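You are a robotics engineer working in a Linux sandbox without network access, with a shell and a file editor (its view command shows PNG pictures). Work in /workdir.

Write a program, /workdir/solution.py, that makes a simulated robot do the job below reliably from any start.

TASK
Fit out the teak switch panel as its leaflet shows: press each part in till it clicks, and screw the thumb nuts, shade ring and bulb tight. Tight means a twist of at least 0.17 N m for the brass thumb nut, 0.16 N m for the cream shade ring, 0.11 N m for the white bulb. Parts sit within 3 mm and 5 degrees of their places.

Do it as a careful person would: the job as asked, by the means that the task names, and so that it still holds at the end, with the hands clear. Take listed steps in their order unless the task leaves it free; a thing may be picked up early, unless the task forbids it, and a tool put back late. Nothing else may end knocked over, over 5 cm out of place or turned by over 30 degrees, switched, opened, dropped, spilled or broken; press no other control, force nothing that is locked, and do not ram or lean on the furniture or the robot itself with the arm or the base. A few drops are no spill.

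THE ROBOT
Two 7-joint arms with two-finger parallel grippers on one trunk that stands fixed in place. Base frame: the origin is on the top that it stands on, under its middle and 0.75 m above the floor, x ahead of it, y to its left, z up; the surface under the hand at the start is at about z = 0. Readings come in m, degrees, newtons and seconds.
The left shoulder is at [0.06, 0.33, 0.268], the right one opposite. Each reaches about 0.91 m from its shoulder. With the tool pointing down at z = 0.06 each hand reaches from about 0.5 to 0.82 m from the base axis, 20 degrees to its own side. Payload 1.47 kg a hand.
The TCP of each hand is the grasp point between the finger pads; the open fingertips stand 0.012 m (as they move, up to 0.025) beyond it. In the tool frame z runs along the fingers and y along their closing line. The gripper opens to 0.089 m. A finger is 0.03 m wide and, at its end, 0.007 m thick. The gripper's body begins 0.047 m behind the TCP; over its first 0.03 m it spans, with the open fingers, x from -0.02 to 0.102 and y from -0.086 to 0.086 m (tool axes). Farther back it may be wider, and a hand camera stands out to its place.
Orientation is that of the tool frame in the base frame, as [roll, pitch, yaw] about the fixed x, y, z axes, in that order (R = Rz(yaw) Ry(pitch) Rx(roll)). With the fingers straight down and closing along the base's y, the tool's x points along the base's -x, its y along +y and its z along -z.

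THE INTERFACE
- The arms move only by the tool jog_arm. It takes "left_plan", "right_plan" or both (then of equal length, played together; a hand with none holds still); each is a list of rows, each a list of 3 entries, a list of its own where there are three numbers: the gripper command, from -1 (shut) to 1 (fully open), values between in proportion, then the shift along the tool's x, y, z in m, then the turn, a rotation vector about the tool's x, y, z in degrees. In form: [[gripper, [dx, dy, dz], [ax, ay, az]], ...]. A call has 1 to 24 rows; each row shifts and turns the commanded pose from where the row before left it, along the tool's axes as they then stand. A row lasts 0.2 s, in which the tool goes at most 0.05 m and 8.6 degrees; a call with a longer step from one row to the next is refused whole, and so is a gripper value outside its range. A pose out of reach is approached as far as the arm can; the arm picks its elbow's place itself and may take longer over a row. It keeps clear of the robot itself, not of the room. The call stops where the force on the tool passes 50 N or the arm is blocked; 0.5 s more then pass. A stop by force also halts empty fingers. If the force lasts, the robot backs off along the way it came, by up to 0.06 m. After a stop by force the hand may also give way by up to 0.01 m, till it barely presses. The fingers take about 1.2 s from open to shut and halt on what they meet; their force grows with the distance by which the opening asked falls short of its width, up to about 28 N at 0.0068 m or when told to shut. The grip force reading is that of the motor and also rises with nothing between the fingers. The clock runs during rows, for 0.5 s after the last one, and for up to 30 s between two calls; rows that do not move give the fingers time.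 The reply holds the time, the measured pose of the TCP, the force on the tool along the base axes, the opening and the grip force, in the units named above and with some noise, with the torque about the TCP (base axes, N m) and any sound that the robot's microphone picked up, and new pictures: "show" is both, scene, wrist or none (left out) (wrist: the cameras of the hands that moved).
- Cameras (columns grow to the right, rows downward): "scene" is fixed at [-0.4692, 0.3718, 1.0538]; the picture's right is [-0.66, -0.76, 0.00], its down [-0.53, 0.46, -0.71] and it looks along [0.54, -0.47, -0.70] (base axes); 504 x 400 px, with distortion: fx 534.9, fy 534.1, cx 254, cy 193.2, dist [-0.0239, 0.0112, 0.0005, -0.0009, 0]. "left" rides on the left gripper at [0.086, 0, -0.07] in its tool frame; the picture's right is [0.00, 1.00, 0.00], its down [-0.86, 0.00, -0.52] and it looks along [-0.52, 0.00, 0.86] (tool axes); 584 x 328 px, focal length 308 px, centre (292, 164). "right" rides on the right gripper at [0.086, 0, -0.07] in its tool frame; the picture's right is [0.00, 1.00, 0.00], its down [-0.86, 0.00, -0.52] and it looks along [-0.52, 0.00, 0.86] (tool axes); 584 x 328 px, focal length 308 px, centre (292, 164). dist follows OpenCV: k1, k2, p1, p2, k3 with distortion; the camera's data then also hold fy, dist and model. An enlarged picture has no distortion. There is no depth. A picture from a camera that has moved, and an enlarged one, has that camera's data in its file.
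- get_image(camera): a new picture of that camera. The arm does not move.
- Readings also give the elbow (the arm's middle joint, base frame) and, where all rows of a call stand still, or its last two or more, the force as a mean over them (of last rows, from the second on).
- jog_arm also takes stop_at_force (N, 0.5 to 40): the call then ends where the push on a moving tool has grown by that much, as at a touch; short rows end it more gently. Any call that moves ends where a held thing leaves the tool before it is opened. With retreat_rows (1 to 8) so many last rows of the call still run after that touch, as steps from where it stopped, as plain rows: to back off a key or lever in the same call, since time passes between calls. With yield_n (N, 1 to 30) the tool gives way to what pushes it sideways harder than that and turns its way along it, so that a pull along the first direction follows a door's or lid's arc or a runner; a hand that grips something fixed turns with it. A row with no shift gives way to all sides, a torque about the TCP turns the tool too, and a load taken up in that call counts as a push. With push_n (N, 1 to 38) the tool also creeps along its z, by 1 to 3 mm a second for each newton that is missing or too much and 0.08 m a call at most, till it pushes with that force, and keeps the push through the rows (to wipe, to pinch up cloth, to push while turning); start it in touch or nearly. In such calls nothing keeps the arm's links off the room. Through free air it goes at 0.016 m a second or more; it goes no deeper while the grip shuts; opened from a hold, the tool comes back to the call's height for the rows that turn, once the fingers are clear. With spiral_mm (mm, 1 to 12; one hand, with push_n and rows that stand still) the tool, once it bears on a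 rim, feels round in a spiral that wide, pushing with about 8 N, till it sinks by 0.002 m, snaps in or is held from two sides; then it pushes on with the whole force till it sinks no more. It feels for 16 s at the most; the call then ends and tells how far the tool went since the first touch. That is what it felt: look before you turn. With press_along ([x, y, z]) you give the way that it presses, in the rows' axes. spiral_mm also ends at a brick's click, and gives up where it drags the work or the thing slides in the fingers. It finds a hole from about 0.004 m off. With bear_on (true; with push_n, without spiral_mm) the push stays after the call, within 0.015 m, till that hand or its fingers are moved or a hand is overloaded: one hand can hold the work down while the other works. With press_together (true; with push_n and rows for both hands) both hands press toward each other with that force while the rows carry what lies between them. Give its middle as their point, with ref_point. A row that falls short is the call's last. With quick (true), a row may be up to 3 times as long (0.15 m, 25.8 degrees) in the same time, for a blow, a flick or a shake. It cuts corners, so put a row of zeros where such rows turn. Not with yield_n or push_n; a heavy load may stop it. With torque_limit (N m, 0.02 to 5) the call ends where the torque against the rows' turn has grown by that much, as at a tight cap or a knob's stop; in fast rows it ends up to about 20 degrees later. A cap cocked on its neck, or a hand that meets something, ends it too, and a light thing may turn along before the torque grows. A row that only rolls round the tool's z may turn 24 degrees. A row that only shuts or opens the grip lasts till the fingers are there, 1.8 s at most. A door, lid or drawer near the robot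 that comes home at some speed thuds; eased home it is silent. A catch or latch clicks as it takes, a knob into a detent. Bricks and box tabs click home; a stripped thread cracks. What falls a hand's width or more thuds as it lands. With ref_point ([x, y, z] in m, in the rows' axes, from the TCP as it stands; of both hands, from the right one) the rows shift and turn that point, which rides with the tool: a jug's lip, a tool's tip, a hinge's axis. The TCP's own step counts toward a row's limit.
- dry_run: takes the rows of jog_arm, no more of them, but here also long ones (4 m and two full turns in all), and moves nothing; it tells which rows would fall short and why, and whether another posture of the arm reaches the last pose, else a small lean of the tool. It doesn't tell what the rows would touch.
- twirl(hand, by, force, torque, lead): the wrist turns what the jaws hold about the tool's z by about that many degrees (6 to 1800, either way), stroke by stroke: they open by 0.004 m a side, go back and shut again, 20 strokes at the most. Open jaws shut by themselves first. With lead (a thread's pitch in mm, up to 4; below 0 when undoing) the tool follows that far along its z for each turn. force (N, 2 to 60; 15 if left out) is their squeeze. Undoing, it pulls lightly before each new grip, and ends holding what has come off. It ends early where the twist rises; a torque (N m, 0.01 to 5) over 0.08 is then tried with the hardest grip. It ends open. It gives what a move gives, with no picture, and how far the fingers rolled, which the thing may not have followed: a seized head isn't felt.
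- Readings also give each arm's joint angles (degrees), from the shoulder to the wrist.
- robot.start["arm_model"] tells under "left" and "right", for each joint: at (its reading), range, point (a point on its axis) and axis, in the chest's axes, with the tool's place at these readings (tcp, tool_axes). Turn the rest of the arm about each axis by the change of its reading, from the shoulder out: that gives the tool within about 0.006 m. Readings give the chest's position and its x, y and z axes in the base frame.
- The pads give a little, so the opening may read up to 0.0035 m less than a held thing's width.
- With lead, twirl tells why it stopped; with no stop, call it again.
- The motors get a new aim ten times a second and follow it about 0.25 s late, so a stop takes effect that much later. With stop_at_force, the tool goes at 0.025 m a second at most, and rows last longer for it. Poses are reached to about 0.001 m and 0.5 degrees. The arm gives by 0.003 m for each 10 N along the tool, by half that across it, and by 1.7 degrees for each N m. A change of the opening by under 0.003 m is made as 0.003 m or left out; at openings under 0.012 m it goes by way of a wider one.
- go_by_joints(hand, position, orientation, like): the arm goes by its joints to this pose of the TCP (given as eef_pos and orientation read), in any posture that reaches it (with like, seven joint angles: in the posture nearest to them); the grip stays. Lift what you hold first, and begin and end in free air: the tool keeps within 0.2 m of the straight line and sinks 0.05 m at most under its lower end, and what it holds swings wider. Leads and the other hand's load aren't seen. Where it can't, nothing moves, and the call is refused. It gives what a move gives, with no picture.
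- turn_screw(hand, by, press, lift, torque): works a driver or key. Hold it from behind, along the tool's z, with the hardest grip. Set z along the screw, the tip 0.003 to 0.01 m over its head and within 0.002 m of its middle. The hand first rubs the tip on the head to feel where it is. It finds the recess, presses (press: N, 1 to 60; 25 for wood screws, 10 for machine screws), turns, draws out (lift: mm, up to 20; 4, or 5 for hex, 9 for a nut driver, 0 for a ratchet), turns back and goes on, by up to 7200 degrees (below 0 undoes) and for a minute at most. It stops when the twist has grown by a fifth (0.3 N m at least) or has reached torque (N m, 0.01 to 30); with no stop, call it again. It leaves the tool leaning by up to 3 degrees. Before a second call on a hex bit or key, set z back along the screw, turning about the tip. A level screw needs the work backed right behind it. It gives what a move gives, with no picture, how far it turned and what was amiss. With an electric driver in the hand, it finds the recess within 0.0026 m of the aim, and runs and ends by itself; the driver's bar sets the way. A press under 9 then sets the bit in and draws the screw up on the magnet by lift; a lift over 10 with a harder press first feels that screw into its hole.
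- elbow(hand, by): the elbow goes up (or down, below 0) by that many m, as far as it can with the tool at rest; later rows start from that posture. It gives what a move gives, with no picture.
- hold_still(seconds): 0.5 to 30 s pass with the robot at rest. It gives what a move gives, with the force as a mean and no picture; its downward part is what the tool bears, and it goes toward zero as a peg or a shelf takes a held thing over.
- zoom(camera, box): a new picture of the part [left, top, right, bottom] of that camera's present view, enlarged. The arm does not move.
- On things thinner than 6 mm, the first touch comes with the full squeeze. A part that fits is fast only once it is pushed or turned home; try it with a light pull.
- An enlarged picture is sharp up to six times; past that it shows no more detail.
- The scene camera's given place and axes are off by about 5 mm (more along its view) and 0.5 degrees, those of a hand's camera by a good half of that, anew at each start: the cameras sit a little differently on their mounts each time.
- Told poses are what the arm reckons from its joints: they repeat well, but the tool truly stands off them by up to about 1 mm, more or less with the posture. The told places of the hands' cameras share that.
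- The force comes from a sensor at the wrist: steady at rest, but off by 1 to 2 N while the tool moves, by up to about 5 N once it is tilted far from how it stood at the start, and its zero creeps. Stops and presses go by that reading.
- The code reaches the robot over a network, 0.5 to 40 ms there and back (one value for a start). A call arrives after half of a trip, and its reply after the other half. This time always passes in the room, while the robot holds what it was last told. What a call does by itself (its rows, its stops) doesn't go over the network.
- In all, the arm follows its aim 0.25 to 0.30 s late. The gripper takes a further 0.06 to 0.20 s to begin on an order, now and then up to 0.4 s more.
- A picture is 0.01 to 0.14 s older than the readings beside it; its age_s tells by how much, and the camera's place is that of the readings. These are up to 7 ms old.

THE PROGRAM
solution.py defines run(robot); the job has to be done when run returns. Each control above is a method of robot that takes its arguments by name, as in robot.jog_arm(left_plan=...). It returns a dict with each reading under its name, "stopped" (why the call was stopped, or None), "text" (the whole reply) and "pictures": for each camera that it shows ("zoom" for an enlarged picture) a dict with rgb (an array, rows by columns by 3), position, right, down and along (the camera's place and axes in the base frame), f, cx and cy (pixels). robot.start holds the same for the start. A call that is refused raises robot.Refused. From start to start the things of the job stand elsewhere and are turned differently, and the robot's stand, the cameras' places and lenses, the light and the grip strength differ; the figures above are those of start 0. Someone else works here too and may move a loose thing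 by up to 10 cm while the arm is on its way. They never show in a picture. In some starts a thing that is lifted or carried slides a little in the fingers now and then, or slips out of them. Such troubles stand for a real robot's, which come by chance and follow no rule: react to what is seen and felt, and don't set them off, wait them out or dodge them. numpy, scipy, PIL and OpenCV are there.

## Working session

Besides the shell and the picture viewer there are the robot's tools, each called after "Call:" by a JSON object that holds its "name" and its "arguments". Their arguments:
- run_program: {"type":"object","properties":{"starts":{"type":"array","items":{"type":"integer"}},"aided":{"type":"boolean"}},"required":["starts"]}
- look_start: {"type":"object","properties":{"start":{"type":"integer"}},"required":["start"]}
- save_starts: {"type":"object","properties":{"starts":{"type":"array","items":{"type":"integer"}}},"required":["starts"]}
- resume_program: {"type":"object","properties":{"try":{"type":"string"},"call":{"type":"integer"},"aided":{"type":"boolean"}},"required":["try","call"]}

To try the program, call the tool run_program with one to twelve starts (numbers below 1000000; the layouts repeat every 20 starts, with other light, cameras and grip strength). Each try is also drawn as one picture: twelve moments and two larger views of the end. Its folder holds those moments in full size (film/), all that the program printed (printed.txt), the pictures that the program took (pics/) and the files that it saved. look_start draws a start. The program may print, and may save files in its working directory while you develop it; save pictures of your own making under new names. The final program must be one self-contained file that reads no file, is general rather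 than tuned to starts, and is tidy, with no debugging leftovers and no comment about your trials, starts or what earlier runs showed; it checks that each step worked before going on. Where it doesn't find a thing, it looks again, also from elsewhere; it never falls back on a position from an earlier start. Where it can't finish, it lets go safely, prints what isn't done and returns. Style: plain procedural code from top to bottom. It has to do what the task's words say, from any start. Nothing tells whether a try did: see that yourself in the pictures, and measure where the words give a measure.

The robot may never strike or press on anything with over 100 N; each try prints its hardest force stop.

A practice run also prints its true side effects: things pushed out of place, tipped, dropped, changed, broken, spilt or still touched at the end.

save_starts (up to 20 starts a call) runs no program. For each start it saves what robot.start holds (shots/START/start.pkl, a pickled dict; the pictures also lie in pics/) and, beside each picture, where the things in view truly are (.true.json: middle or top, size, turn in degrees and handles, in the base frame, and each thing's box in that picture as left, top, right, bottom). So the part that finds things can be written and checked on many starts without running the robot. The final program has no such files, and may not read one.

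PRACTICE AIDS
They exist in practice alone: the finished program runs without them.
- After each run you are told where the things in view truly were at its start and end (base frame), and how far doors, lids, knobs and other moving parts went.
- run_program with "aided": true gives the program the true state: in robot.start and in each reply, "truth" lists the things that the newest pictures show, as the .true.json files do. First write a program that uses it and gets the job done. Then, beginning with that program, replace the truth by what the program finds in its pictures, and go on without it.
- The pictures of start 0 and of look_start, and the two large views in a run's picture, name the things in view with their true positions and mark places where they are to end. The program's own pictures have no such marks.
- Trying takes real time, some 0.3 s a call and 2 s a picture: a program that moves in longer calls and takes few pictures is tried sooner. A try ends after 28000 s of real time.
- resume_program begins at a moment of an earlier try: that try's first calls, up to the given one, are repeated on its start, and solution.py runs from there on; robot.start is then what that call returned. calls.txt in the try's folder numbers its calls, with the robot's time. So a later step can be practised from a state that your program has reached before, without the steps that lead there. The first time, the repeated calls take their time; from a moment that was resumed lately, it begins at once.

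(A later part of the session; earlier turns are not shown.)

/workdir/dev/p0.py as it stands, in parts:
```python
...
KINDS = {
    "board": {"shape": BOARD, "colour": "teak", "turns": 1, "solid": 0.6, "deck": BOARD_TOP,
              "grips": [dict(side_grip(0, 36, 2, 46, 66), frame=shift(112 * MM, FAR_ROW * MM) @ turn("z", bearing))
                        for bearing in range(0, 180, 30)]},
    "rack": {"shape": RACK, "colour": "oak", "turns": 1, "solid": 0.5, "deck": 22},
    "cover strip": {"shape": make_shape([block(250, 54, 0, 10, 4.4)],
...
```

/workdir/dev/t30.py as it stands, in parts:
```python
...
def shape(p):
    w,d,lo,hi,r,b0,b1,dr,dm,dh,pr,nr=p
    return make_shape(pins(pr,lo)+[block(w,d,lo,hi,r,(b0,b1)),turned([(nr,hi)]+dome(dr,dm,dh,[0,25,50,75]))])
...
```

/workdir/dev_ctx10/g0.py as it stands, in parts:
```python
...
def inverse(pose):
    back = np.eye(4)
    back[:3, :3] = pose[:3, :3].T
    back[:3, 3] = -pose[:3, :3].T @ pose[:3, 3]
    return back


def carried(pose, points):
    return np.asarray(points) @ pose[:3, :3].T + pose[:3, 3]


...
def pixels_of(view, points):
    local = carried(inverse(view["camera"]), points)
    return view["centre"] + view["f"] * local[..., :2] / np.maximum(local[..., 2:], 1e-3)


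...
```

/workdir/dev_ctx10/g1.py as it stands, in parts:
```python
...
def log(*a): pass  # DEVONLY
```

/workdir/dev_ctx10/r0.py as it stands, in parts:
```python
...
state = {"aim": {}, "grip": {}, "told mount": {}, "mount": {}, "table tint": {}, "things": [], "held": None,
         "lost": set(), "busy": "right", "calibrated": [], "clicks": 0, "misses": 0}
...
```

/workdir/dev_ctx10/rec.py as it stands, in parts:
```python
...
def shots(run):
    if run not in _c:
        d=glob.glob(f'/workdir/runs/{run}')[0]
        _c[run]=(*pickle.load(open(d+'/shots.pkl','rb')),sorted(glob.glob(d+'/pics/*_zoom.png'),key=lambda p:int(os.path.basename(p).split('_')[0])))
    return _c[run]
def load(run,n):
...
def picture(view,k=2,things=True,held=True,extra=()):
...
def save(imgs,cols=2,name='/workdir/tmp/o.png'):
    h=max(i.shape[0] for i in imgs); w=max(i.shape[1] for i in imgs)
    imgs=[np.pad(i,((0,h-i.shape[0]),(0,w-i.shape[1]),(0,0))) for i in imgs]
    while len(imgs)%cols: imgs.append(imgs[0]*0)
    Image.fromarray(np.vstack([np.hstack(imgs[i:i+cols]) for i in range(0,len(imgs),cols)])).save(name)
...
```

```bash
cd /workdir/runs/043_start120; grep -n "=====" log.txt | tail -4; awk '/===== \(.thumb nut/{c++} c==1' log.txt | cut -c1-250 | head -90
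```

```text
512:===== ('bell module', (57, -45, 15)) 378 29
561:===== ('cover strip', (-30, -45, 46)) 421 31
606:===== ('thumb nut', (-143, -45, 56)) 464 32
715:===== ('thumb nut', (83, -45, 56)) 780 34
===== ('thumb nut', (-143, -45, 56)) 464 32
  t465 jog l 230.6 -320.1 151.1 | 179.8 -12.3 -90.0 F -0.7 0.3 -0.3 T -0.04 -0.10 0.02 g 0.0888 0.2 q 72 35 3 84 3 49 -17   
  t467 go_ l 191.0 -4.1 150.3 | -180.0 -31.1 -119.9 F -0.4 0.0 0.2 T 0.02 -0.05 0.03 g 0.0888 0.1 q 65 -23 -8 159 44 37 -96   
  t468 jog l 191.7 -3.7 124.9 | 179.8 -31.0 -119.8 F -0.1 -0.3 0.1 T 0.05 0.00 0.00 g 0.0888 0.1 q 67 -18 -9 159 49 33 -102   
  t469 jog l 191.4 -3.6 124.9 | 179.9 -31.0 -119.8 F 0.1 -0.2 -0.2 T 0.01 0.03 -0.01 g 0.0888 0.1 q 67 -18 -9 159 49 33 -102   
SHOT 57
SPOT [ 0.172 -0.034  0.015] ('thumb nut', 0.73)
LOOK thumb nut [ 0.172 -0.035  0.009] [('thumb nut', 0.73, 1.0, [-1.0, -0.0, 0.0], [])]
  t470 jog l 191.5 -3.6 124.9 | 179.9 -31.0 -119.8 F -0.2 -0.3 -0.3 T 0.03 -0.01 0.00 g 0.0399 0.0 q 67 -18 -9 159 49 33 -102   
REHEARSED left 1.1 True
  t472 jog l 191.9 -4.0 150.2 | 179.9 -31.0 -119.9 F -0.3 0.0 -0.3 T -0.02 -0.02 0.02 g 0.0399 0.0 q 65 -23 -7 158 43 37 -96   
  t474 go_ l 172.1 -35.7 150.2 | 180.0 0.1 -59.9 F 0.0 0.3 0.3 T -0.04 0.01 0.00 g 0.0399 0.1 q 66 -10 6 142 2 49 12   
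  t475 jog l 171.6 -35.0 109.7 | 180.0 0.1 -60.0 F -0.3 0.1 -0.6 T -0.01 -0.04 0.00 g 0.0399 0.0 q 66 -6 7 145 1 41 12   
PLAN thumb nut left seat True c1.1 w24 o40 s0/0 a0 [ 0.172 -0.036  0.009] [ 0.23  -0.207  0.056]
  t476 jog l 171.6 -34.9 109.7 | 180.0 0.1 -60.0 F -0.2 0.2 -0.3 T -0.03 -0.02 0.00 g 0.0399 0.0 q 66 -6 7 145 1 41 12   
SHOT 58
HOVER thumb nut sure 0.74 share 0.74 [0.452 0.744 0.   ] 0.4
  t477 jog l 172.6 -35.7 65.8 | 180.0 0.2 -60.5 F -0.3 0.2 -0.4 T -0.01 -0.04 0.00 g 0.0399 0.1 q 65 1 8 146 -0 33 12   
  t479 jog l 172.1 -35.2 34.1 | 180.0 0.1 -60.5 F 0.0 0.2 0.4 T -0.03 0.00 0.01 g 0.0399 0.0 q 65 6 8 147 -2 26 14 {'stop_at_force': 5}  
  t480 jog l 172.1 -35.2 34.1 | 180.0 0.1 -60.5 F -0.3 0.2 0.1 T -0.01 -0.06 0.00 g 0.0231 27.9 q 65 6 8 147 -2 26 14   
  t481 jog l 172.7 -35.5 84.0 | 180.0 0.1 -60.5 F -0.1 -0.2 -0.6 T 0.03 -0.01 0.00 g 0.0231 27.7 q 65 -2 8 146 0 36 12   
  t482 jog l 171.7 -35.8 149.9 | 180.0 0.1 -60.5 F 0.1 -0.1 -0.6 T 0.01 0.02 0.00 g 0.0231 28.0 q 69 -10 4 142 1 49 12   
  t484 go_ l 229.6 -207.6 150.4 | 180.0 -0.2 0.0 F 0.4 0.0 -0.9 T 0.00 0.07 0.01 g 0.0231 28.1 q 73 22 -1 101 0 57 72   
  t485 jog l 230.0 -207.3 132.5 | -180.0 -0.2 -0.1 F 0.0 -0.1 -0.7 T 0.02 0.01 0.00 g 0.0231 27.8 q 73 23 -1 102 0 54 72   
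  t486 jog l 229.9 -207.2 132.5 | -180.0 -0.2 -0.1 F 0.1 -0.3 -0.7 T 0.04 0.02 0.00 g 0.0231 28.1 q 73 23 -1 102 0 54 72   
SHOT 59
HELD thumb nut [-0.33  0.01  0.18] [-0.  -0.9 -0. ] 0.71 1
BOARD [ 0.04 -0.76  0.01] 0.88
LINE [ -0.28   -0.744 -23.153] 0.68
  t487 jog l 229.4 -208.0 109.1 | 179.9 -0.7 -0.1 F -0.1 0.0 -0.8 T 0.01 -0.02 0.00 g 0.0231 27.7 q 73 25 -1 104 -0 51 73   
  t488 jog l 229.5 -208.1 109.4 | 179.9 -0.7 -0.1 F -0.2 0.0 -1.0 T 0.00 -0.03 0.00 g 0.0231 28.3 q 73 25 -1 104 -0 51 73   
SHOT 60
HELD thumb nut [-0.34 -0.12  0.34] [-0.  -0.3 -0. ] 0.72 1
BOARD [ 0.11 -0.    0.02] 0.84
LINE [0.384 0.015 0.295] 0.5
  t490 jog l 230.0 -207.6 100.5 | -179.8 -1.3 0.4 F -0.3 1.1 -0.2 T -0.01 0.06 0.00 g 0.0225 28.1 q 74 26 -1 104 -1 50 74 {'stop_at_force': 4.0} STOP 
  t492 jog l 229.8 -207.2 100.2 | -180.0 -1.4 0.4 F 0.0 0.4 1.2 T 0.02 0.04 -0.01 g 0.0225 27.9 q 74 26 -1 105 -1 49 74 {'push_n': 6, 'yield_n': 1}  
LOW [-0.084  0.885  9.505]
  t509 jog l 232.4 -201.2 95.2 | 180.0 -1.0 -0.7 F -1.4 -0.1 6.2 T -0.09 0.08 0.02 g 0.0221 28.0 q 72 25 0 106 -1 48 72 {'push_n': 6, 'spiral_mm': 3}  ['the left tool went since the first touch: [0.0031, 0.0052, -0.0009]']
SPIRAL [2.516 6.885 4.505]
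  t516 twi l 232.7 -199.5 90.6 | -178.7 0.2 -90.9 F -0.2 -0.2 0.1 T 0.03 -0.03 0.00 g 0.0344 0.0 q 53 27 21 106 -14 49 -9 {'by': 90, 'force': 15, 'torque': 0.24, 'lead': 1.0}  ['fingers rolled: 90.0', 'strokes: 2']
  t519 jog l 232.4 -201.2 95.1 | 179.9 0.2 0.2 F -0.6 -0.1 -0.2 T 0.02 -0.09 0.00 g 0.0344 0.1 q 66 26 7 106 -4 49 75   
  t527 twi l 232.5 -201.0 94.8 | -180.0 0.1 -89.8 F -0.5 0.2 -0.5 T -0.03 -0.06 0.00 g 0.0344 0.1 q 49 28 26 105 -16 50 -7 {'by': 90, 'force': 15, 'torque': 0.24, 'lead': 1.0}  ['fingers rolled: 90.0', 'strokes: 2']
  t530 jog l 232.5 -200.9 94.9 | 179.7 0.3 -0.1 F -0.5 -0.1 0.0 T 0.02 -0.07 0.00 g 0.0344 0.2 q 62 26 11 106 -6 49 76   
  t537 twi l 232.7 -200.8 94.7 | 179.9 -0.1 -90.1 F 0.1 0.2 -0.3 T -0.03 0.02 0.00 g 0.0344 0.1 q 48 28 26 105 -16 50 -8 {'by': 90, 'force': 15, 'torque': 0.24, 'lead': 1.0}  ['fingers rolled: 90.0', 'strokes: 2']
  t540 jog l 231.8 -200.4 94.3 | 180.0 0.2 -0.1 F -0.1 -0.3 -0.4 T 0.05 -0.02 0.01 g 0.0344 0.0 q 62 26 11 106 -6 49 76   
  t548 twi l 232.7 -199.9 95.2 | 179.9 -0.1 -89.9 F -0.1 0.0 -0.1 T 0.00 -0.02 0.01 g 0.0344 0.1 q 48 28 27 106 -16 50 -7 {'by': 90, 'force': 15, 'torque': 0.24, 'lead': 1.0}  ['fingers rolled: 90.0', 'strokes: 2']
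  t551 jog l 231.8 -200.3 94.3 | 179.9 0.1 0.0 F 0.1 0.5 0.4 T -0.06 0.03 0.00 g 0.0344 0.2 q 62 26 12 106 -6 49 76   
  t559 twi l 232.1 -200.0 94.3 | 180.0 0.0 -89.9 F -0.2 -0.2 0.1 T 0.03 -0.03 0.00 g 0.0344 0.1 q 48 28 27 106 -16 50 -7 {'by': 90, 'force': 15, 'torque': 0.24, 'lead': 1.0}  ['fingers rolled: 90.0', 'strokes: 2']
  t562 jog l 232.7 -201.1 94.6 | 179.8 -0.1 0.1 F -0.4 0.4 -0.1 T -0.06 -0.05 0.01 g 0.0344 0.1 q 62 26 12 106 -7 48 77   
  t570 twi l 232.8 -200.6 94.2 | 179.8 -0.1 -90.0 F 0.3 0.0 0.0 T 0.00 0.04 0.01 g 0.0344 0.1 q 47 28 28 105 -17 50 -7 {'by': 90, 'force': 15, 'torque': 0.24, 'lead': 1.0}  ['fingers rolled: 90.0', 'strokes: 2']
  t573 jog l 231.7 -201.2 94.1 | 179.9 -0.1 0.2 F -0.2 0.3 -0.2 T -0.05 -0.01 0.01 g 0.0344 0.1 q 61 26 12 106 -7 49 77   
  t580 twi l 232.3 -200.5 94.2 | -180.0 -0.1 -89.8 F 0.4 -0.1 -0.1 T 0.01 0.07 0.01 g 0.0344 0.1 q 47 28 28 106 -17 50 -7 {'by': 90, 'force': 15, 'torque': 0.24, 'lead': 1.0}  ['fingers rolled: 90.0', 'strokes: 2']
  t583 jog l 232.0 -200.7 93.5 | 180.0 0.0 0.1 F 0.3 0.0 -0.1 T 0.01 0.05 0.00 g 0.0344 0.1 q 61 26 12 106 -7 49 77   
  t591 twi l 232.4 -200.2 93.2 | -179.9 0.2 -90.2 F 0.2 -0.1 0.0 T 0.02 0.03 0.01 g 0.0344 0.1 q 47 29 28 105 -17 50 -7 {'by': 90, 'force': 15, 'torque': 0.24, 'lead': 1.0}  ['fingers rolled: 90.0', 'strokes: 2']
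  t594 jog l 232.3 -202.0 93.4 | -180.0 -0.3 0.3 F 0.8 0.6 0.0 T -0.08 0.12 0.01 g 0.0344 0.0 q 61 26 12 106 -8 49 77   
  t602 twi l 232.6 -200.9 92.8 | -179.9 -0.3 -89.7 F 0.0 0.3 0.4 T -0.04 0.00 0.01 g 0.0344 0.1 q 47 29 28 106 -17 50 -6 {'by': 90, 'force': 15, 'torque': 0.24, 'lead': 1.0}  ['fingers rolled: 90.0', 'strokes: 2']
  t604 jog l 232.2 -200.6 93.5 | -179.9 0.3 0.0 F -0.1 -0.3 0.5 T 0.06 -0.01 0.01 g 0.0344 0.1 q 60 26 13 106 -7 49 77   
  t612 twi l 232.5 -200.5 93.3 | 180.0 0.3 -90.1 F -0.1 -0.1 0.3 T 0.01 0.00 0.01 g 0.0344 0.1 q 47 29 28 105 -18 51 -6 {'by': 90, 'force': 15, 'torque': 0.24, 'lead': 1.0}  ['fingers rolled: 90.0', 'strokes: 2']
  t615 jog l 231.9 -201.2 92.0 | -180.0 0.1 0.2 F -0.2 -0.2 0.1 T 0.03 -0.04 0.01 g 0.0344 0.0 q 61 26 13 106 -8 49 77   
  t623 twi l 232.6 -199.9 91.4 | -179.9 0.0 -89.9 F -0.2 0.1 -0.1 T -0.01 -0.02 0.01 g 0.0344 0.1 q 47 29 29 106 -18 50 -6 {'by': 90, 'force': 15, 'torque': 0.24, 'lead': 1.0}  ['fingers rolled: 90.0', 'strokes: 2']
  t626 jog l 232.2 -201.4 93.2 | 179.8 0.4 0.2 F -0.1 0.1 0.0 T 0.00 0.00 0.00 g 0.0344 0.1 q 60 26 13 106 -7 49 77   
  t634 twi l 232.4 -200.6 93.0 | 179.9 0.1 -90.0 F 0.1 0.1 0.0 T -0.02 0.03 0.00 g 0.0344 0.2 q 46 29 29 105 -18 50 -6 {'by': 90, 'force': 15, 'torque': 0.24, 'lead': 1.0}  ['fingers rolled: 90.0', 'strokes: 2']
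  t636 jog l 232.3 -200.3 92.2 | 179.7 0.2 0.3 F 0.0 0.1 -0.1 T -0.01 0.01 0.00 g 0.0344 0.1 q 60 26 13 106 -7 48 77   
  t644 twi l 232.5 -200.4 92.0 | 179.9 0.1 -89.7 F 0.3 0.2 0.0 T -0.03 0.05 0.00 g 0.0344 0.1 q 46 29 29 105 -18 50 -6 {'by': 90, 'force': 15, 'torque': 0.24, 'lead': 1.0}  ['fingers rolled: 90.0', 'strokes: 2']
  t647 jog l 231.9 -201.3 91.7 | 179.8 0.1 0.1 F 0.3 1.0 0.0 T -0.14 0.05 0.01 g 0.0344 0.0 q 60 26 13 106 -8 48 77   
  t655 twi l 232.7 -199.9 91.2 | 179.9 0.1 -90.0 F 0.7 0.4 0.0 T -0.06 0.12 0.01 g 0.0344 0.1 q 46 29 29 106 -18 50 -6 {'by': 90, 'force': 15, 'torque': 0.24, 'lead': 1.0}  ['fingers rolled: 90.0', 'strokes: 2']
  t658 jog l 231.4 -201.5 91.8 | 179.9 0.1 0.1 F 0.3 -0.1 0.1 T 0.03 0.06 0.01 g 0.0344 0.1 q 60 26 13 106 -8 48 77   
  t666 twi l 232.7 -199.2 91.9 | 179.9 -0.1 -90.1 F -0.1 -0.2 0.5 T 0.03 -0.01 0.01 g 0.0344 0.1 q 46 29 29 106 -18 50 -6 {'by': 90, 'force': 15, 'torque': 0.24, 'lead': 1.0}  ['fingers rolled: 90.0', 'strokes: 2']
  t668 jog l 231.7 -201.8 91.6 | 179.9 -0.1 0.4 F 0.3 0.1 -0.2 T -0.02 0.05 0.00 g 0.0344 0.2 q 60 26 13 106 -8 48 78   
  t676 twi l 232.5 -200.4 91.7 | -180.0 0.0 -89.8 F 0.2 -0.2 -0.2 T 0.03 0.04 0.01 g 0.0344 0.1 q 46 29 29 106 -18 50 -6 {'by': 90, 'force': 15, 'torque': 0.24, 'lead': 1.0}  ['fingers rolled: 90.0', 'strokes: 2']
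  t679 jog l 232.0 -201.6 91.3 | 180.0 0.0 0.3 F 0.1 0.2 -0.2 T -0.02 0.01 0.00 g 0.0344 0.1 q 60 27 13 106 -8 48 78   
  t687 twi l 232.5 -200.6 91.6 | 180.0 0.0 -89.8 F 0.0 0.0 -0.1 T 0.00 0.00 0.00 g 0.0344 0.0 q 46 29 29 106 -18 50 -6 {'by': 90, 'force': 15, 'torque': 0.24, 'lead': 1.0}  ['fingers rolled: 90.0', 'strokes: 2']
  t690 jog l 231.8 -201.2 91.0 | -180.0 0.0 0.1 F 0.1 -0.2 0.5 T 0.04 0.02 0.01 g 0.0344 0.1 q 60 26 13 106 -8 48 78   
  t698 twi l 232.6 -199.7 90.7 | -180.0 -0.1 -90.0 F 0.2 0.0 -0.2 T 0.00 0.03 0.00 g 0.0344 0.0 q 46 29 29 106 -18 50 -6 {'by': 90, 'force': 15, 'torque': 0.24, 'lead': 1.0}  ['fingers rolled: 90.0', 'strokes: 2']
  t701 jog l 232.6 -201.9 90.3 | 179.9 0.1 0.0 F 0.1 0.3 -0.5 T -0.04 0.01 0.00 g 0.0344 0.0 q 60 27 13 106 -8 48 77   
  t708 twi l 232.6 -200.6 90.6 | 180.0 0.1 -90.0 F 0.4 0.0 0.0 T 0.00 0.05 0.01 g 0.0344 0.0 q 46 29 29 105 -18 50 -6 {'by': 90, 'force': 15, 'torque': 0.24, 'lead': 1.0}  ['fingers rolled: 90.0', 'strokes: 2']
  t711 jog l 231.3 -201.4 90.3 | -180.0 -0.2 0.1 F 0.3 0.6 -0.2 T -0.07 0.05 0.00 g 0.0344 0.1 q 60 27 13 106 -8 48 78   
  t719 twi l 232.5 -200.0 91.1 | -180.0 -0.1 -89.9 F -0.2 0.2 0.0 T -0.03 -0.02 0.00 g 0.0344 0.0 q 46 29 29 106 -18 50 -6 {'by': 90, 'force': 15, 'torque': 0.24, 'lead': 1.0}  ['fingers rolled: 90.0', 'strokes: 2']
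  t722 jog l 232.6 -201.1 90.5 | 179.8 0.0 0.3 F 0.1 0.2 -0.2 T -0.03 0.01 0.00 g 0.0344 0.0 q 60 26 13 106 -8 48 78   
  t730 twi l 232.6 -200.7 90.1 | 179.9 -0.1 -89.9 F 0.4 0.4 -0.1 T -0.06 0.06 0.01 g 0.0344 0.1 q 46 29 29 106 -18 50 -6 {'by': 90, 'force': 15, 'torque': 0.24, 'lead': 1.0}  ['fingers rolled: 90.0', 'strokes: 2']
  t732 jog l 231.8 -200.9 92.1 | 179.9 -0.3 0.4 F 0.0 0.1 0.1 T -0.01 0.00 0.01 g 0.0344 0.0 q 60 26 13 106 -8 48 78   
  t740 twi l 232.4 -199.8 91.4 | -179.7 -0.2 -90.1 F -0.1 0.5 -0.5 T -0.08 -0.02 0.01 g 0.0344 0.1 q 46 29 29 106 -18 50 -6 {'by': 90, 'force': 15, 'torque': 0.24, 'lead': 1.0}  ['fingers rolled: 90.0', 'strokes: 2']
  t743 jog l 232.2 -201.6 91.0 | -179.9 0.1 0.3 F 0.7 0.8 0.1 T -0.11 0.10 0.01 g 0.0344 0.0 q 60 27 14 106 -8 49 78   
  t751 twi l 232.1 -201.3 90.5 | -179.8 0.3 -89.8 F 0.1 0.2 0.0 T -0.02 0.02 0.01 g 0.0344 0.2 q 46 30 29 105 -18 50 -5 {'by': 90, 'force': 15, 'torque': 0.24, 'lead': 1.0}  ['fingers rolled: 90.0', 'strokes: 2']
  t754 jog l 232.5 -200.6 90.5 | 179.7 0.4 0.1 F -0.1 0.0 0.1 T 0.01 -0.01 0.01 g 0.0344 0.0 q 60 26 14 106 -8 48 77   
  t762 twi l 232.6 -200.7 90.2 | 179.6 0.1 -89.7 F 0.2 0.1 -0.1 T 0.00 0.04 0.01 g 0.0344 0.2 q 46 30 30 105 -18 50 -6 {'by': 90, 'force': 15, 'torque': 0.24, 'lead': 1.0}  ['fingers rolled: 90.0', 'strokes: 2']
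  t764 jog l 232.2 -201.4 90.2 | 179.7 -0.1 0.1 F -0.3 0.3 -0.3 T -0.04 -0.04 0.01 g 0.0344 0.1 q 60 26 13 106 -8 48 78   
  t777 twi l 232.2 -200.6 90.1 | 179.9 -0.2 -24.3 F 0.0 0.2 -0.3 T -0.03 0.00 0.00 g 0.0344 0.1 q 56 27 18 106 -11 48 55 {'by': 90, 'force': 15, 'torque': 0.24, 'lead': 1.0} STOP ['fingers rolled: 11.0', 'strokes: 2', 'stopped: the twist at the wrist
SCREWED [ 0.054  0.486 -0.595] the twist at the wrist rose to the torque asked for
```

```bash
cd /workdir/runs/043_start120; sed -n 696,860p log.txt | grep -v "twi l\|twi r" | cut -c1-200 | head -130
```

```text
  t778 jog l 232.1 -200.6 90.0 | 179.9 -0.2 -24.3 F 0.1 0.2 0.1 T -0.04 0.02 0.00 g 0.0315 0.0 q 56 27 18 106 -11 48 55   
  t780 jog l 232.4 -200.6 150.2 | 179.9 -0.2 -24.3 F 0.1 0.3 -0.4 T -0.05 0.01 0.01 g 0.0315 0.1 q 55 22 19 103 -8 56 53   
  t780 jog l 232.2 -200.6 149.9 | 179.9 -0.2 -24.3 F -0.1 0.4 -0.4 T -0.06 -0.02 0.00 g 0.0315 0.1 q 55 22 19 103 -8 56 54   
SHOT 61
BOARD [ 0.56  2.92 -0.93] 0.7
SEEN thumb nut [(0.4, 0.29), (3.5, 0.34), (6.4, 0.36), (9.4, 0.21)]
SETBACK thumb nut no hand gets at the thumb nut
SETBACK thumb nut no hand gets at the thumb nut
SETBACK thumb nut no hand gets at the thumb nut
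SETBACK thumb nut no hand gets at the thumb nut
SETBACK thumb nut no hand gets at the thumb nut
SETBACK thumb nut no hand gets at the thumb nut
SETBACK thumb nut no hand gets at the thumb nut
SETBACK thumb nut no hand gets at the thumb nut
SETBACK thumb nut no hand gets at the thumb nut
SETBACK thumb nut no hand gets at the thumb nut
SETBACK thumb nut no hand gets at the thumb nut
SETBACK thumb nut no hand gets at the thumb nut
SETBACK thumb nut no hand gets at the thumb nut
===== ('thumb nut', (83, -45, 56)) 780 34
  t784 jog l 232.3 -201.0 210.1 | 179.9 -0.2 -24.3 F 0.2 0.1 -0.6 T -0.01 0.03 0.01 g 0.0315 0.0 q 55 18 20 98 -7 65 52   
  t786 go_ l 380.1 350.8 359.6 | -179.9 0.0 30.0 F 0.2 0.0 0.1 T 0.01 0.03 0.01 g 0.0315 0.0 q -4 -30 0 123 0 87 26   
  t788 go_ l 115.9 644.3 360.1 | 179.9 0.1 79.9 F -0.3 0.3 -0.2 T -0.02 -0.05 0.00 g 0.0315 0.1 q -77 -30 -2 123 -1 87 1   
  t790 jog l 115.6 645.7 359.6 | -180.0 0.1 79.8 F 0.5 -0.4 -0.5 T 0.06 0.08 0.01 g 0.0315 0.0 q -77 -30 -2 123 -1 87 1   
  t792 go_ l -275.1 727.7 299.7 | 179.8 -0.1 130.2 F -0.1 0.1 -0.1 T -0.01 0.00 0.00 g 0.0315 0.1 q -127 8 -4 96 1 76 -0   
  t794 go_ r 114.5 -645.7 360.0 | -179.9 0.0 -80.0 F 0.1 0.1 0.1 T 0.01 0.00 0.00 g 0.0888 0.1 q -78 -30 -2 123 -1 87 1   
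  t796 jog r 116.0 -645.2 359.8 | -179.9 0.0 -80.0 F 0.1 0.0 0.2 T 0.02 0.01 0.00 g 0.0521 0.2 q -78 -30 -2 123 -1 87 1   
REHEARSED right 1.8 True
  t798 go_ r 311.7 -460.0 147.3 | 179.8 0.2 -31.0 F 0.0 0.0 0.4 T 0.04 -0.03 0.01 g 0.0521 0.1 q -29 -32 2 160 1 52 3   
  t799 jog r 311.7 -460.3 147.4 | 179.9 0.2 -31.1 F 0.1 0.0 0.3 T 0.01 0.01 0.00 g 0.0521 0.0 q -29 -32 1 160 1 52 3   
  t800 jog r 311.7 -460.3 147.4 | 179.9 0.2 -31.1 F 0.1 0.1 0.4 T 0.01 0.00 0.00 g 0.0521 0.0 q -29 -32 1 160 1 52 3   
SHOT 62
BOARD [-0.57  3.46 -0.06] 0.81
SLIDE right [ 0.01  -0.006  0.   ] 0
  t801 jog r 310.5 -457.1 104.6 | 180.0 -0.2 -30.6 F 0.0 0.1 0.1 T 0.02 0.00 0.01 g 0.0521 0.1 q -28 -26 1 164 1 42 3   
  t803 jog r 310.4 -457.1 72.2 | -179.9 -0.3 -30.5 F 0.1 -0.1 0.1 T 0.03 0.00 0.01 g 0.0521 0.0 q -28 -20 1 166 1 33 3 {'stop_at_force': 5}  
  t804 jog r 311.0 -456.8 72.4 | -179.9 -0.3 -30.3 F 0.9 2.6 0.8 T 0.19 -0.13 0.23 g 0.0349 27.2 q -28 -20 1 166 1 33 3   
  t805 jog r 317.3 -461.6 72.4 | -179.9 0.0 -29.9 F 2.2 -2.6 0.1 T 0.02 -0.06 0.20 g 0.0344 27.9 q -28 -18 1 165 1 33 2 {'stop_at_force': 15} STOP 
  t806 jog r 315.5 -459.9 72.2 | -179.9 0.0 -29.9 F 0.1 0.0 0.0 T 0.02 0.00 -0.01 g 0.0525 0.1 q -28 -18 1 165 1 33 2   
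  t808 jog r 315.4 -460.4 142.2 | -179.9 0.0 -29.9 F -0.1 -0.1 0.1 T 0.03 -0.01 -0.01 g 0.0525 0.0 q -28 -30 1 160 1 50 2   
  t808 jog r 315.5 -460.4 142.1 | -179.9 0.0 -29.9 F 0.0 -0.1 0.1 T 0.03 0.00 0.00 g 0.0525 0.1 q -28 -30 1 160 1 50 2   
SHOT 63
BOARD [ 0.98 -2.26  0.09] 0.78
  t812 go_ r 173.5 122.2 150.2 | -179.9 -16.1 -20.1 F 0.1 -0.1 0.3 T 0.05 0.01 0.00 g 0.0525 0.2 q 76 7 7 122 -20 56 115   
  t812 jog r 173.5 121.5 133.1 | -179.9 -16.1 -20.1 F 0.1 0.1 0.4 T 0.02 0.02 0.01 g 0.0888 0.1 q 76 9 7 123 -21 54 116   
  t813 jog r 173.5 121.4 133.3 | -179.8 -16.1 -20.1 F -0.1 0.1 0.2 T 0.02 -0.02 0.01 g 0.0888 0.1 q 76 9 7 123 -21 54 116   
SHOT 64
SPOT [0.178 0.121 0.015] ('thumb nut', 0.7)
SPOT [0.211 0.186 0.015] None
LOOK thumb nut [0.177 0.121 0.009] [('thumb nut', 0.7, 1.0, [1.0, -1.0, 0.0], [])]
  t815 jog r 173.4 121.5 133.2 | -179.8 -16.1 -20.1 F 0.0 0.2 0.2 T -0.01 -0.02 0.00 g 0.0399 0.1 q 76 9 7 123 -21 54 116   
REHEARSED right 2.9 True
  t816 jog r 174.1 121.2 150.3 | -179.8 -16.1 -20.1 F 0.1 0.2 -0.1 T 0.00 -0.01 -0.01 g 0.0399 0.1 q 75 7 7 122 -20 56 115   
  t819 go_ r 177.7 120.6 150.0 | 180.0 -0.3 60.0 F -0.2 0.0 0.1 T 0.01 -0.03 0.00 g 0.0399 0.1 q 71 5 4 125 -1 50 16   
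  t820 jog r 177.4 120.2 109.0 | 179.9 -0.2 59.9 F 0.2 0.0 0.0 T 0.03 0.01 0.00 g 0.0399 0.1 q 71 9 5 128 -1 44 16   
PLAN thumb nut right seat True c2.9 w24 o40 s0/0 a0 [0.178 0.121 0.009] [ 0.234 -0.432  0.056]
  t820 jog r 177.4 120.2 109.2 | 180.0 -0.3 59.9 F 0.1 -0.1 0.1 T 0.03 0.00 0.00 g 0.0399 0.2 q 71 9 5 128 -1 43 16   
SHOT 65
HOVER thumb nut sure 0.77 share 0.77 [ 0.067 -0.941  0.   ] 0.2
  t821 jog r 178.5 120.1 66.6 | 179.9 0.3 59.9 F 0.3 0.0 0.3 T 0.04 0.02 -0.01 g 0.0399 0.0 q 71 14 5 129 -2 38 17   
  t823 jog r 178.3 119.4 34.3 | 179.9 0.2 59.9 F -0.1 0.1 0.2 T 0.01 -0.02 0.01 g 0.0399 0.1 q 71 18 5 130 -3 32 17 {'stop_at_force': 5}  
  t824 jog r 178.3 119.3 34.2 | 179.9 0.2 59.9 F 0.0 -0.1 0.2 T 0.03 0.02 0.01 g 0.0235 27.7 q 71 18 5 130 -3 32 17   
  t826 jog r 178.5 119.4 84.5 | 179.9 0.2 59.9 F 0.0 -0.1 -0.4 T 0.03 0.00 0.00 g 0.0235 28.3 q 70 12 6 128 -2 40 17   
  t827 jog r 177.9 119.7 150.0 | 179.9 0.3 59.9 F -0.1 0.1 -0.5 T 0.00 -0.03 -0.01 g 0.0235 27.2 q 69 5 6 125 -1 51 16   
  t830 go_ r 233.9 -431.8 149.8 | 179.9 0.0 -0.6 F 0.1 0.2 -0.4 T 0.00 0.01 0.00 g 0.0235 27.9 q -31 -57 1 172 1 65 -31   
  t830 jog r 233.6 -431.6 132.3 | 179.9 0.0 -1.1 F 0.2 -0.3 -0.7 T 0.05 0.01 0.01 g 0.0235 27.5 q -31 -56 1 174 1 61 -30   
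  t831 jog r 234.3 -431.9 132.1 | 179.9 0.0 -0.8 F 0.0 0.0 -0.2 T 0.03 -0.02 0.01 g 0.0235 28.7 q -31 -55 1 174 1 61 -30   
SHOT 66
HELD thumb nut [-0.63  0.31  0.77] [ 0.  -0.5  0. ] 0.83 1
BOARD [ 0.42 -0.39  0.03] 0.83
LINE [  0.662  -0.075 -22.156] 0.5
  t833 jog r 234.1 -432.0 110.0 | -179.8 -0.6 -0.8 F 0.1 -0.1 -0.1 T 0.05 0.01 0.01 g 0.0235 27.7 q -31 -53 1 178 1 55 -31   
  t833 jog r 234.2 -432.1 110.3 | -179.8 -0.7 -0.8 F 0.0 -0.2 -0.1 T 0.06 -0.01 0.01 g 0.0235 27.7 q -31 -53 1 177 1 55 -31   
SHOT 67
HELD thumb nut [-0.9  -0.03  0.83] [ 0.  -0.6  0. ] 0.83 1
BOARD [0.06 0.02 0.03] 0.79
LINE [1.459 0.079 0.499] 0.46
  t835 jog r 236.4 -431.8 100.9 | -179.9 -1.1 -0.8 F -0.1 -0.4 -0.2 T 0.07 -0.02 0.00 g 0.0235 28.2 q -31 -51 0 179 1 52 -31 {'stop_at_force': 4.0} STOP 
  t837 jog r 236.7 -432.2 100.7 | -179.9 -1.2 -0.8 F -0.8 1.0 6.6 T 0.11 0.01 0.00 g 0.0235 28.2 q -31 -51 0 179 1 52 -31 {'push_n': 6, 'yield_n': 1}  
LOW [ 1.041 -0.179  8.901]
  t847 jog r 236.2 -432.7 98.2 | -180.0 0.3 -0.7 F 0.0 0.0 0.2 T 0.04 -0.01 0.00 g 0.0357 0.1 q -26 -49 -5 178 -5 52 -26   
SCREWED [ 0.255 -2.894 14.601] the grip shut on nothing
  t863 jog r 236.0 -435.3 106.4 | 179.7 0.5 0.0 F -0.2 0.0 0.4 T 0.03 -0.05 0.01 g 0.0319 0.1 q -26 -50 -6 177 -6 54 -26   
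  t864 jog r 235.4 -435.3 166.4 | 179.7 0.4 0.0 F -0.2 -0.1 -0.1 T 0.04 -0.03 0.01 g 0.0319 0.1 q -26 -57 -5 169 -5 68 -26   
  t865 jog r 235.4 -435.4 166.5 | 179.7 0.5 0.0 F -0.1 -0.3 0.1 T 0.06 -0.04 0.01 g 0.0319 0.1 q -26 -57 -5 169 -5 68 -26   
SHOT 68
BOARD [-0.04  0.08 -0.14] 0.83
SEEN thumb nut [(0.3, 0.24), (3.5, 0.24), (6.6, 0.27), (9.2, 0.25)]
  t866 jog r 235.1 -435.2 166.5 | 179.7 0.5 0.0 F -0.3 -0.2 0.2 T 0.06 -0.06 0.01 g 0.0359 0.2 q -26 -57 -5 169 -5 68 -26   
  t868 go_ r 234.4 -431.9 139.9 | -180.0 0.2 29.2 F -0.3 0.0 0.3 T 0.02 -0.06 0.01 g 0.0359 0.1 q -30 -56 0 173 0 63 -59   
  t869 jog r 234.4 -431.8 140.1 | -180.0 0.2 29.1 F -0.2 0.0 0.4 T 0.03 -0.05 0.01 g 0.0359 0.0 q -30 -56 0 173 0 63 -59   
  t870 jog r 234.4 -431.8 140.0 | -180.0 0.2 29.1 F -0.4 0.0 0.4 T 0.03 -0.08 0.01 g 0.0359 0.0 q -30 -56 0 173 0 63 -59   
SHOT 69
BOARD [ 0.39 -0.18  0.16] 0.78
SEEN thumb nut [(-1.3, 0.12), (3.0, 0.13), (6.0, 0.16), (10.2, 0.16)]
  t871 jog r 233.8 -431.9 200.4 | -180.0 0.2 29.1 F -0.2 0.1 0.1 T 0.02 -0.06 0.01 g 0.0359 0.2 q -30 -59 -0 165 -0 75 -59   
  t872 jog r 233.8 -431.9 200.4 | -180.0 0.2 29.1 F -0.3 0.2 0.0 T 0.00 -0.07 0.00 g 0.0359 0.2 q -30 -59 -0 164 -0 75 -59   
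SHOT 70
BOARD [-0.42  0.13  0.01] 0.79
SEEN thumb nut [(-0.7, 0.14), (3.7, 0.14), (5.1, 0.15), (10.0, 0.14)]
  t874 go_ r 217.6 -462.9 184.6 | -180.0 -30.9 59.9 F 0.1 -0.6 0.5 T 0.06 0.02 0.03 g 0.0359 0.0 q -61 -40 -6 160 22 80 -133   
  t876 jog r 217.5 -462.9 184.4 | -179.9 -31.0 60.0 F 0.1 -0.6 0.5 T 0.06 0.03 0.03 g 0.0884 0.2 q -61 -40 -6 160 22 80 -133   
  t876 jog r 217.5 -462.9 184.4 | -179.9 -31.0 60.0 F 0.1 -0.6 0.6 T 0.06 0.02 0.03 g 0.0884 0.1 q -61 -40 -6 160 22 80 -133   
SHOT 71
SPOT [ 0.234 -0.477  0.015] ('thumb nut', 0.66)
LOOK thumb nut [ 0.235 -0.432  0.065] [('thumb nut', 0.66, -0.0, [-1.0, -39.0, -20.0], [])]
  t879 jog r 217.5 -462.8 184.3 | -179.9 -31.0 60.0 F 0.1 -0.6 0.4 T 0.06 0.02 0.03 g 0.0353 0.0 q -61 -40 -6 160 22 80 -133   
REHEARSED right 3.1 True
  t884 go_ r 245.6 -468.5 149.9 | 172.4 0.2 -92.5 F -0.3 -0.4 0.2 T 0.08 -0.06 0.00 g 0.0349 0.0 q -31 -39 -3 163 -6 63 63   
  t885 jog r 245.0 -468.2 138.2 | 172.4 0.2 -92.4 F -0.2 -0.2 0.2 T 0.05 -0.04 0.01 g 0.0349 0.1 q -31 -38 -3 164 -6 61 63   
PLAN thumb nut right seat False c3.1 w24 o35 s8/8 a0 [ 0.233 -0.472  0.045] [ 0.297 -0.059  0.012]
  t886 jog r 245.0 -468.2 138.3 | 172.4 0.2 -92.4 F -0.1 -0.3 0.2 T 0.07 -0.03 0.01 g 0.0349 0.0 q -31 -38 -3 164 -6 61 63   
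SHOT 72
HOVER thumb nut sure 0.03 share 0.48 [-0.624  0.456  0.   ] 0.7
SETBACK thumb nut the thumb nut isn't as it was
  t887 jog r 245.5 -468.5 149.5 | 172.5 0.2 -92.4 F -0.3 -0.3 0.1 T 0.07 -0.05 0.00 g 0.0888 0.0 q -31 -39 -3 163 -6 63 63   
  t889 go_ r 249.8 -440.9 164.3 | 179.8 -31.0 -119.7 F -0.5 0.3 -0.1 T -0.01 -0.08 0.06 g 0.0888 0.0 q -11 -40 8 164 -24 71 125   
  t890 jog r 249.8 -440.9 164.4 | 179.8 -31.0 -119.7 F -0.4 0.4 -0.2 T -0.04 -0.07 0.05 g 0.0888 0.1 q -11 -40 8 164 -24 71 125   
  t891 jog r 249.8 -440.9 164.4 | 179.8 -31.0 -119.7 F -0.4 0.4 -0.2 T -0.03 -0.08 0.05 g 0.0888 0.0 q -11 -40 8 164 -24 71 125   
SHOT 73
SPOT [ 0.233 -0.475  0.015] ('thumb nut', 0.56)
LOOK thumb nut [ 0.233 -0.472  0.045] [('thumb nut', 0.56, -0.0, [-0.0, -5.0, 0.0], [])]
  t893 jog r 249.8 -440.9 164.3 | 179.8 -31.0 -119.7 F -0.3 0.4 -0.1 T -0.03 -0.07 0.05 g 0.0349 0.0 q -11 -40 8 164 -24 71 125   
REHEARSED right 3.0 True
  t899 go_ r 245.7 -488.2 149.9 | -172.3 -11.7 89.7 F -0.1 -0.6 0.5 T 0.08 -0.03 0.00 g 0.0349 0.2 q -40 -28 -4 155 2 67 -134   
  t900 jog r 245.6 -488.2 139.5 | -172.2 -11.7 89.7 F -0.2 -0.5 0.3 T 0.10 -0.05 0.00 g 0.0349 0.0 q -40 -27 -4 156 2 65 -134   
PLAN thumb nut right seat False c3.0 w24 o35 s14/14 a0 [ 0.233 -0.476  0.045] [ 0.292 -0.067  0.012]
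  t901 jog r 245.7 -488.2 139.7 | -172.3 -11.7 89.7 F -0.2 -0.6 0.2 T 0.10 -0.04 0.00 g 0.0349 0.1 q -40 -27 -4 156 2 65 -134   
SHOT 74
HOVER thumb nut sure 0.03 share 0.42 [-0.468  1.573  0.   ] 1.3
```

```bash
cd /workdir/dev; cat > t31.py <<'E'
import glob,re,sys
kind=sys.argv[1]
for f in sorted(glob.glob('/workdir/runs/04[1-9]_*/log.txt')+glob.glob('/workdir/runs/036_*/log.txt')):
    cur=None; out=[]; prev=''
    for l in open(f):
        if l.startswith('====='):
            cur=kind in l
            if cur: out.append('|')
        elif cur:
            v=lambda: [float(x) for x in re.findall(r'-?\d+\.?\d*',l[l.index('['):l.index(']')])]
            if l.startswith('HELD'): out.append('h%.1f,%.1f'%(v()[0],v()[2]))
            if l.startswith('LOW'): out.append('L%.1f(F%s)'%(v()[2],prev.split()[13]))
            if l.startswith('SPIRAL'): out.append('SP%.1f,%.1f,%.1f'%tuple(v()))
            if l.startswith('SCREWED'): out.append('S%.1f'%v()[2]+('' if 'asked' in l else '!!'))
            if l.startswith('SETBACK'): out.append('X')
        prev=l
    print(f.split('/')[3][:3]+f.split('/')[3][9:],' '.join(out)[:200])
E
python3 t31.py "thumb nut"
```

```text
03611 
036110 | h-0.2,-0.2 h-0.2,0.2 L6.3(F2.6) S0.2 | h0.3,0.0 h0.0,0.0 L6.4(F5.4) S-0.2
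036117 | h-0.7,0.4 h-0.7,1.1 L9.7(F5.1) SP-2.8,0.7,3.7 S0.9 | h0.2,0.1 h-0.0,0.2 L5.8(F3.0) S-0.1
03613 | X X X X X X X X X X X X X X | X X X X X h-1.3,0.8 h-1.0,0.9 L10.2(F5.1) SP-3.0,1.1,4.1 S0.3
03614 | h-0.2,0.1 h-0.4,0.7 L10.4(F6.1) SP-0.6,1.4,4.7 S0.1 | h0.6,-0.0 h-0.1,0.3 L6.2(F6.4) S0.1
03615 | h-1.7,-0.1 h-0.3,0.4 L5.5(F4.9) S0.5 | h-0.3,0.7 h-0.3,0.5 L5.3(F4.8) S0.0
03616 
03619 | h0.6,0.5 h-0.1,0.1 L6.3(F2.2) S-0.3 | h0.1,0.6 h-0.7,0.5 L6.6(F0.1) S0.2
041104 | h0.2,0.3 h-0.1,0.2 L5.3(F8.2) S-0.0 | h-0.8,0.6 h-0.6,0.9 L9.9(F4.9) SP-1.4,1.0,4.1 S-0.3
04111 | X h-0.2,0.3 h-0.2,0.2 L5.6(F3.2) S0.1 | h-1.1,0.3 h-1.2,0.8 L9.6(F4.0) SP-4.1,-0.2,3.7 S-0.7!! X X X X X X X X X X X X X
041110 | h-0.5,-0.3 h0.1,-0.1 L6.0(F4.8) S0.7 | h0.1,0.1 h-0.1,0.1 L6.3(F4.1) S-0.2
041112 | h-0.6,0.5 h-0.7,0.7 L4.5(F8.3) S-0.8 | h-0.2,0.8 h-0.4,0.2 L4.6(F0.5) S-0.7
041118 | h0.2,0.7 h-0.1,0.2 L5.2(F3.5) S0.1 | h0.2,0.6 h-0.2,0.2 L5.6(F3.8) S-0.1
04113 
04116 | h-1.1,0.3 h1.5,0.5 h-0.4,0.3 L8.1(F6.9) S0.9 | h2.1,0.3 h-0.0,-0.0 L9.6(F7.1) SP0.3,1.8,9.0 S-0.9
04119 | h0.1,0.2 h0.1,0.3 L6.9(F-0.3) S-0.2 | h0.1,-0.2 h0.0,-0.0 L6.4(F1.4) S-0.8
042101 | h0.1,0.2 h-0.3,0.4 L5.6(F5.3) S0.1 | h0.1,-0.0 h0.0,-0.0 L6.6(F5.1) S-0.5
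042102 | h0.1,-0.3 h-0.0,0.1 L5.9(F-0.1) S0.5 | h-0.4,0.1 h-0.0,0.0 L6.3(F-0.4) S0.1
042103 | h0.4,0.4 h-0.3,0.8 h-0.4,0.3 L4.8(F1.1) S-0.6 | h-1.0,0.3 h-0.2,0.5 L4.9(F0.8) S-0.5
042105 | h-0.1,-0.2 h-0.1,0.2 L5.6(F4.1) S0.0 | h-0.7,0.4 h-0.6,0.4 L4.9(F0.8) S0.3
042106 | h-0.0,0.4 h-0.3,0.4 L5.1(F0.0) S-0.1 | h-0.3,0.0 h-0.2,-0.3 h-0.5,-0.1 h-1.6,-0.5 h-0.8,-0.2 h-0.4,-0.1 h-1.0,0.1 h-0.6,-0.3 h-0.2,0.0 h0.5,0.8 h-0.6,-0.1 h-0.0,0.6 h-0.9,0.6 h-0.5,0.4
042107 | h-1.4,0.8 h-0.8,0.9 L8.9(F4.9) S0.2 | h-0.4,1.0 h-1.1,0.8 L9.7(F5.1) SP-3.4,0.8,3.4 S-0.5
042108 | h0.4,0.3 h-0.3,0.3 L5.7(F3.4) S0.4 | h-0.4,0.7 h-0.2,0.3 L5.2(F6.8) S-0.1
042109 | h-0.3,0.1 h-0.3,0.3 L7.7(F-0.5) S-0.2 | h-0.9,0.2 h-0.3,0.3 L5.5(F7.9) S0.2
042111 | h-0.2,0.1 h-0.1,0.1 L6.2(F4.3) S-0.2 | h-1.9,0.4 h-0.7,0.7 L6.0(F-0.6) S0.3
042113 | h-0.8,-0.4 h0.0,-0.0 L5.9(F3.8) S-0.1 | h0.6,0.1 h0.1,0.2 h-0.7,1.1 L4.6(F0.0) S0.5
043120 | h-0.3,0.2 h-0.3,0.3 L9.5(F1.2) SP2.5,6.9,4.5 S-0.6 X X X X X X X X X X X X X | h-0.6,0.8 h-0.9,0.8 L8.9(F6.6) S14.6!! X X X X X X X X
043124 | h0.3,0.2 h-0.0,-0.0 L6.6(F6.7) S-0.8 | h-0.3,-0.2 h0.0,0.0 L6.2(F1.6) S0.2
043125 | h0.1,0.6 h-0.3,0.2 L5.9(F6.6) S-0.7 | h0.2,0.4 h-0.8,0.7 L5.2(F1.8) S0.3
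043126 | h0.3,0.3 h-0.2,0.2 L5.5(F4.1) S0.5 | h-0.8,0.8 h-0.3,0.7 L4.3(F4.6) S-1.2
043127 | h-1.6,0.8 h-0.9,0.7 L9.5(F4.4) SP-1.9,2.2,3.7 S-0.2 | h-0.2,0.5 h-0.3,0.4 L5.5(F5.9) S0.5
043130 | h-0.4,0.2 h-0.1,0.1 L6.5(F3.5) S0.5 | h-0.7,0.1 h-0.0,0.0 L6.0(F5.1) S-0.5
043134 | h-0.2,-0.1 h-0.1,0.2 L6.3(F3.0) S0.1 | h-0.3,0.9 h-0.8,0.8 L4.0(F5.6) S-0.5
043135 | h-1.8,0.5 h-0.7,0.7 X h-0.7,0.8 h-1.2,0.1 h-1.3,0.7 L4.9(F4.7) S-0.2 | h0.0,0.3 h-0.1,0.2 L5.4(F6.2) S-0.4
043137 | h0.0,-0.1 h-0.2,0.2 L6.2(F1.5) S-0.5 | h-0.2,0.9 h-0.8,0.7 L8.5(F5.9) S-0.8
043139 | h-1.2,-0.5 h0.1,-0.0 L6.1(F4.3) S-0.2 | h0.6,0.2 h-0.4,0.3 L5.0(F5.5) S-0.6
```

```bash
cd /workdir/dev; cat > t32.py <<'E'
from rec import *
import l0
l0.log=lambda *a:None
kind=sys.argv[1]
out=[]
for run in sys.argv[2:]:
    S=shots(run)[0]; prev=None
    for n,s in enumerate(S):
        k=s['held'] and s['held']['thing']['kind']
        if k==kind and prev!=k:
            v=load(run,n); k2=v['rgb'].shape[1]/584
            c=pixels_of(v,carried(v['tool']@inverse(state['held']['hold']),KINDS[kind]['shape']['middle']))*3/k2
            x,y=int(c[0]),int(c[1])
            out.append(picture(v,3/k2,things=False)[max(y-150,0):y+150,x-150:x+150])
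        prev=k
save(out[:12],4)
E
python3 t32.py "thumb nut" 043_start120 042_start107 043_start127 043_start135 043_start124 043_start137
```

```text
(no output)
```

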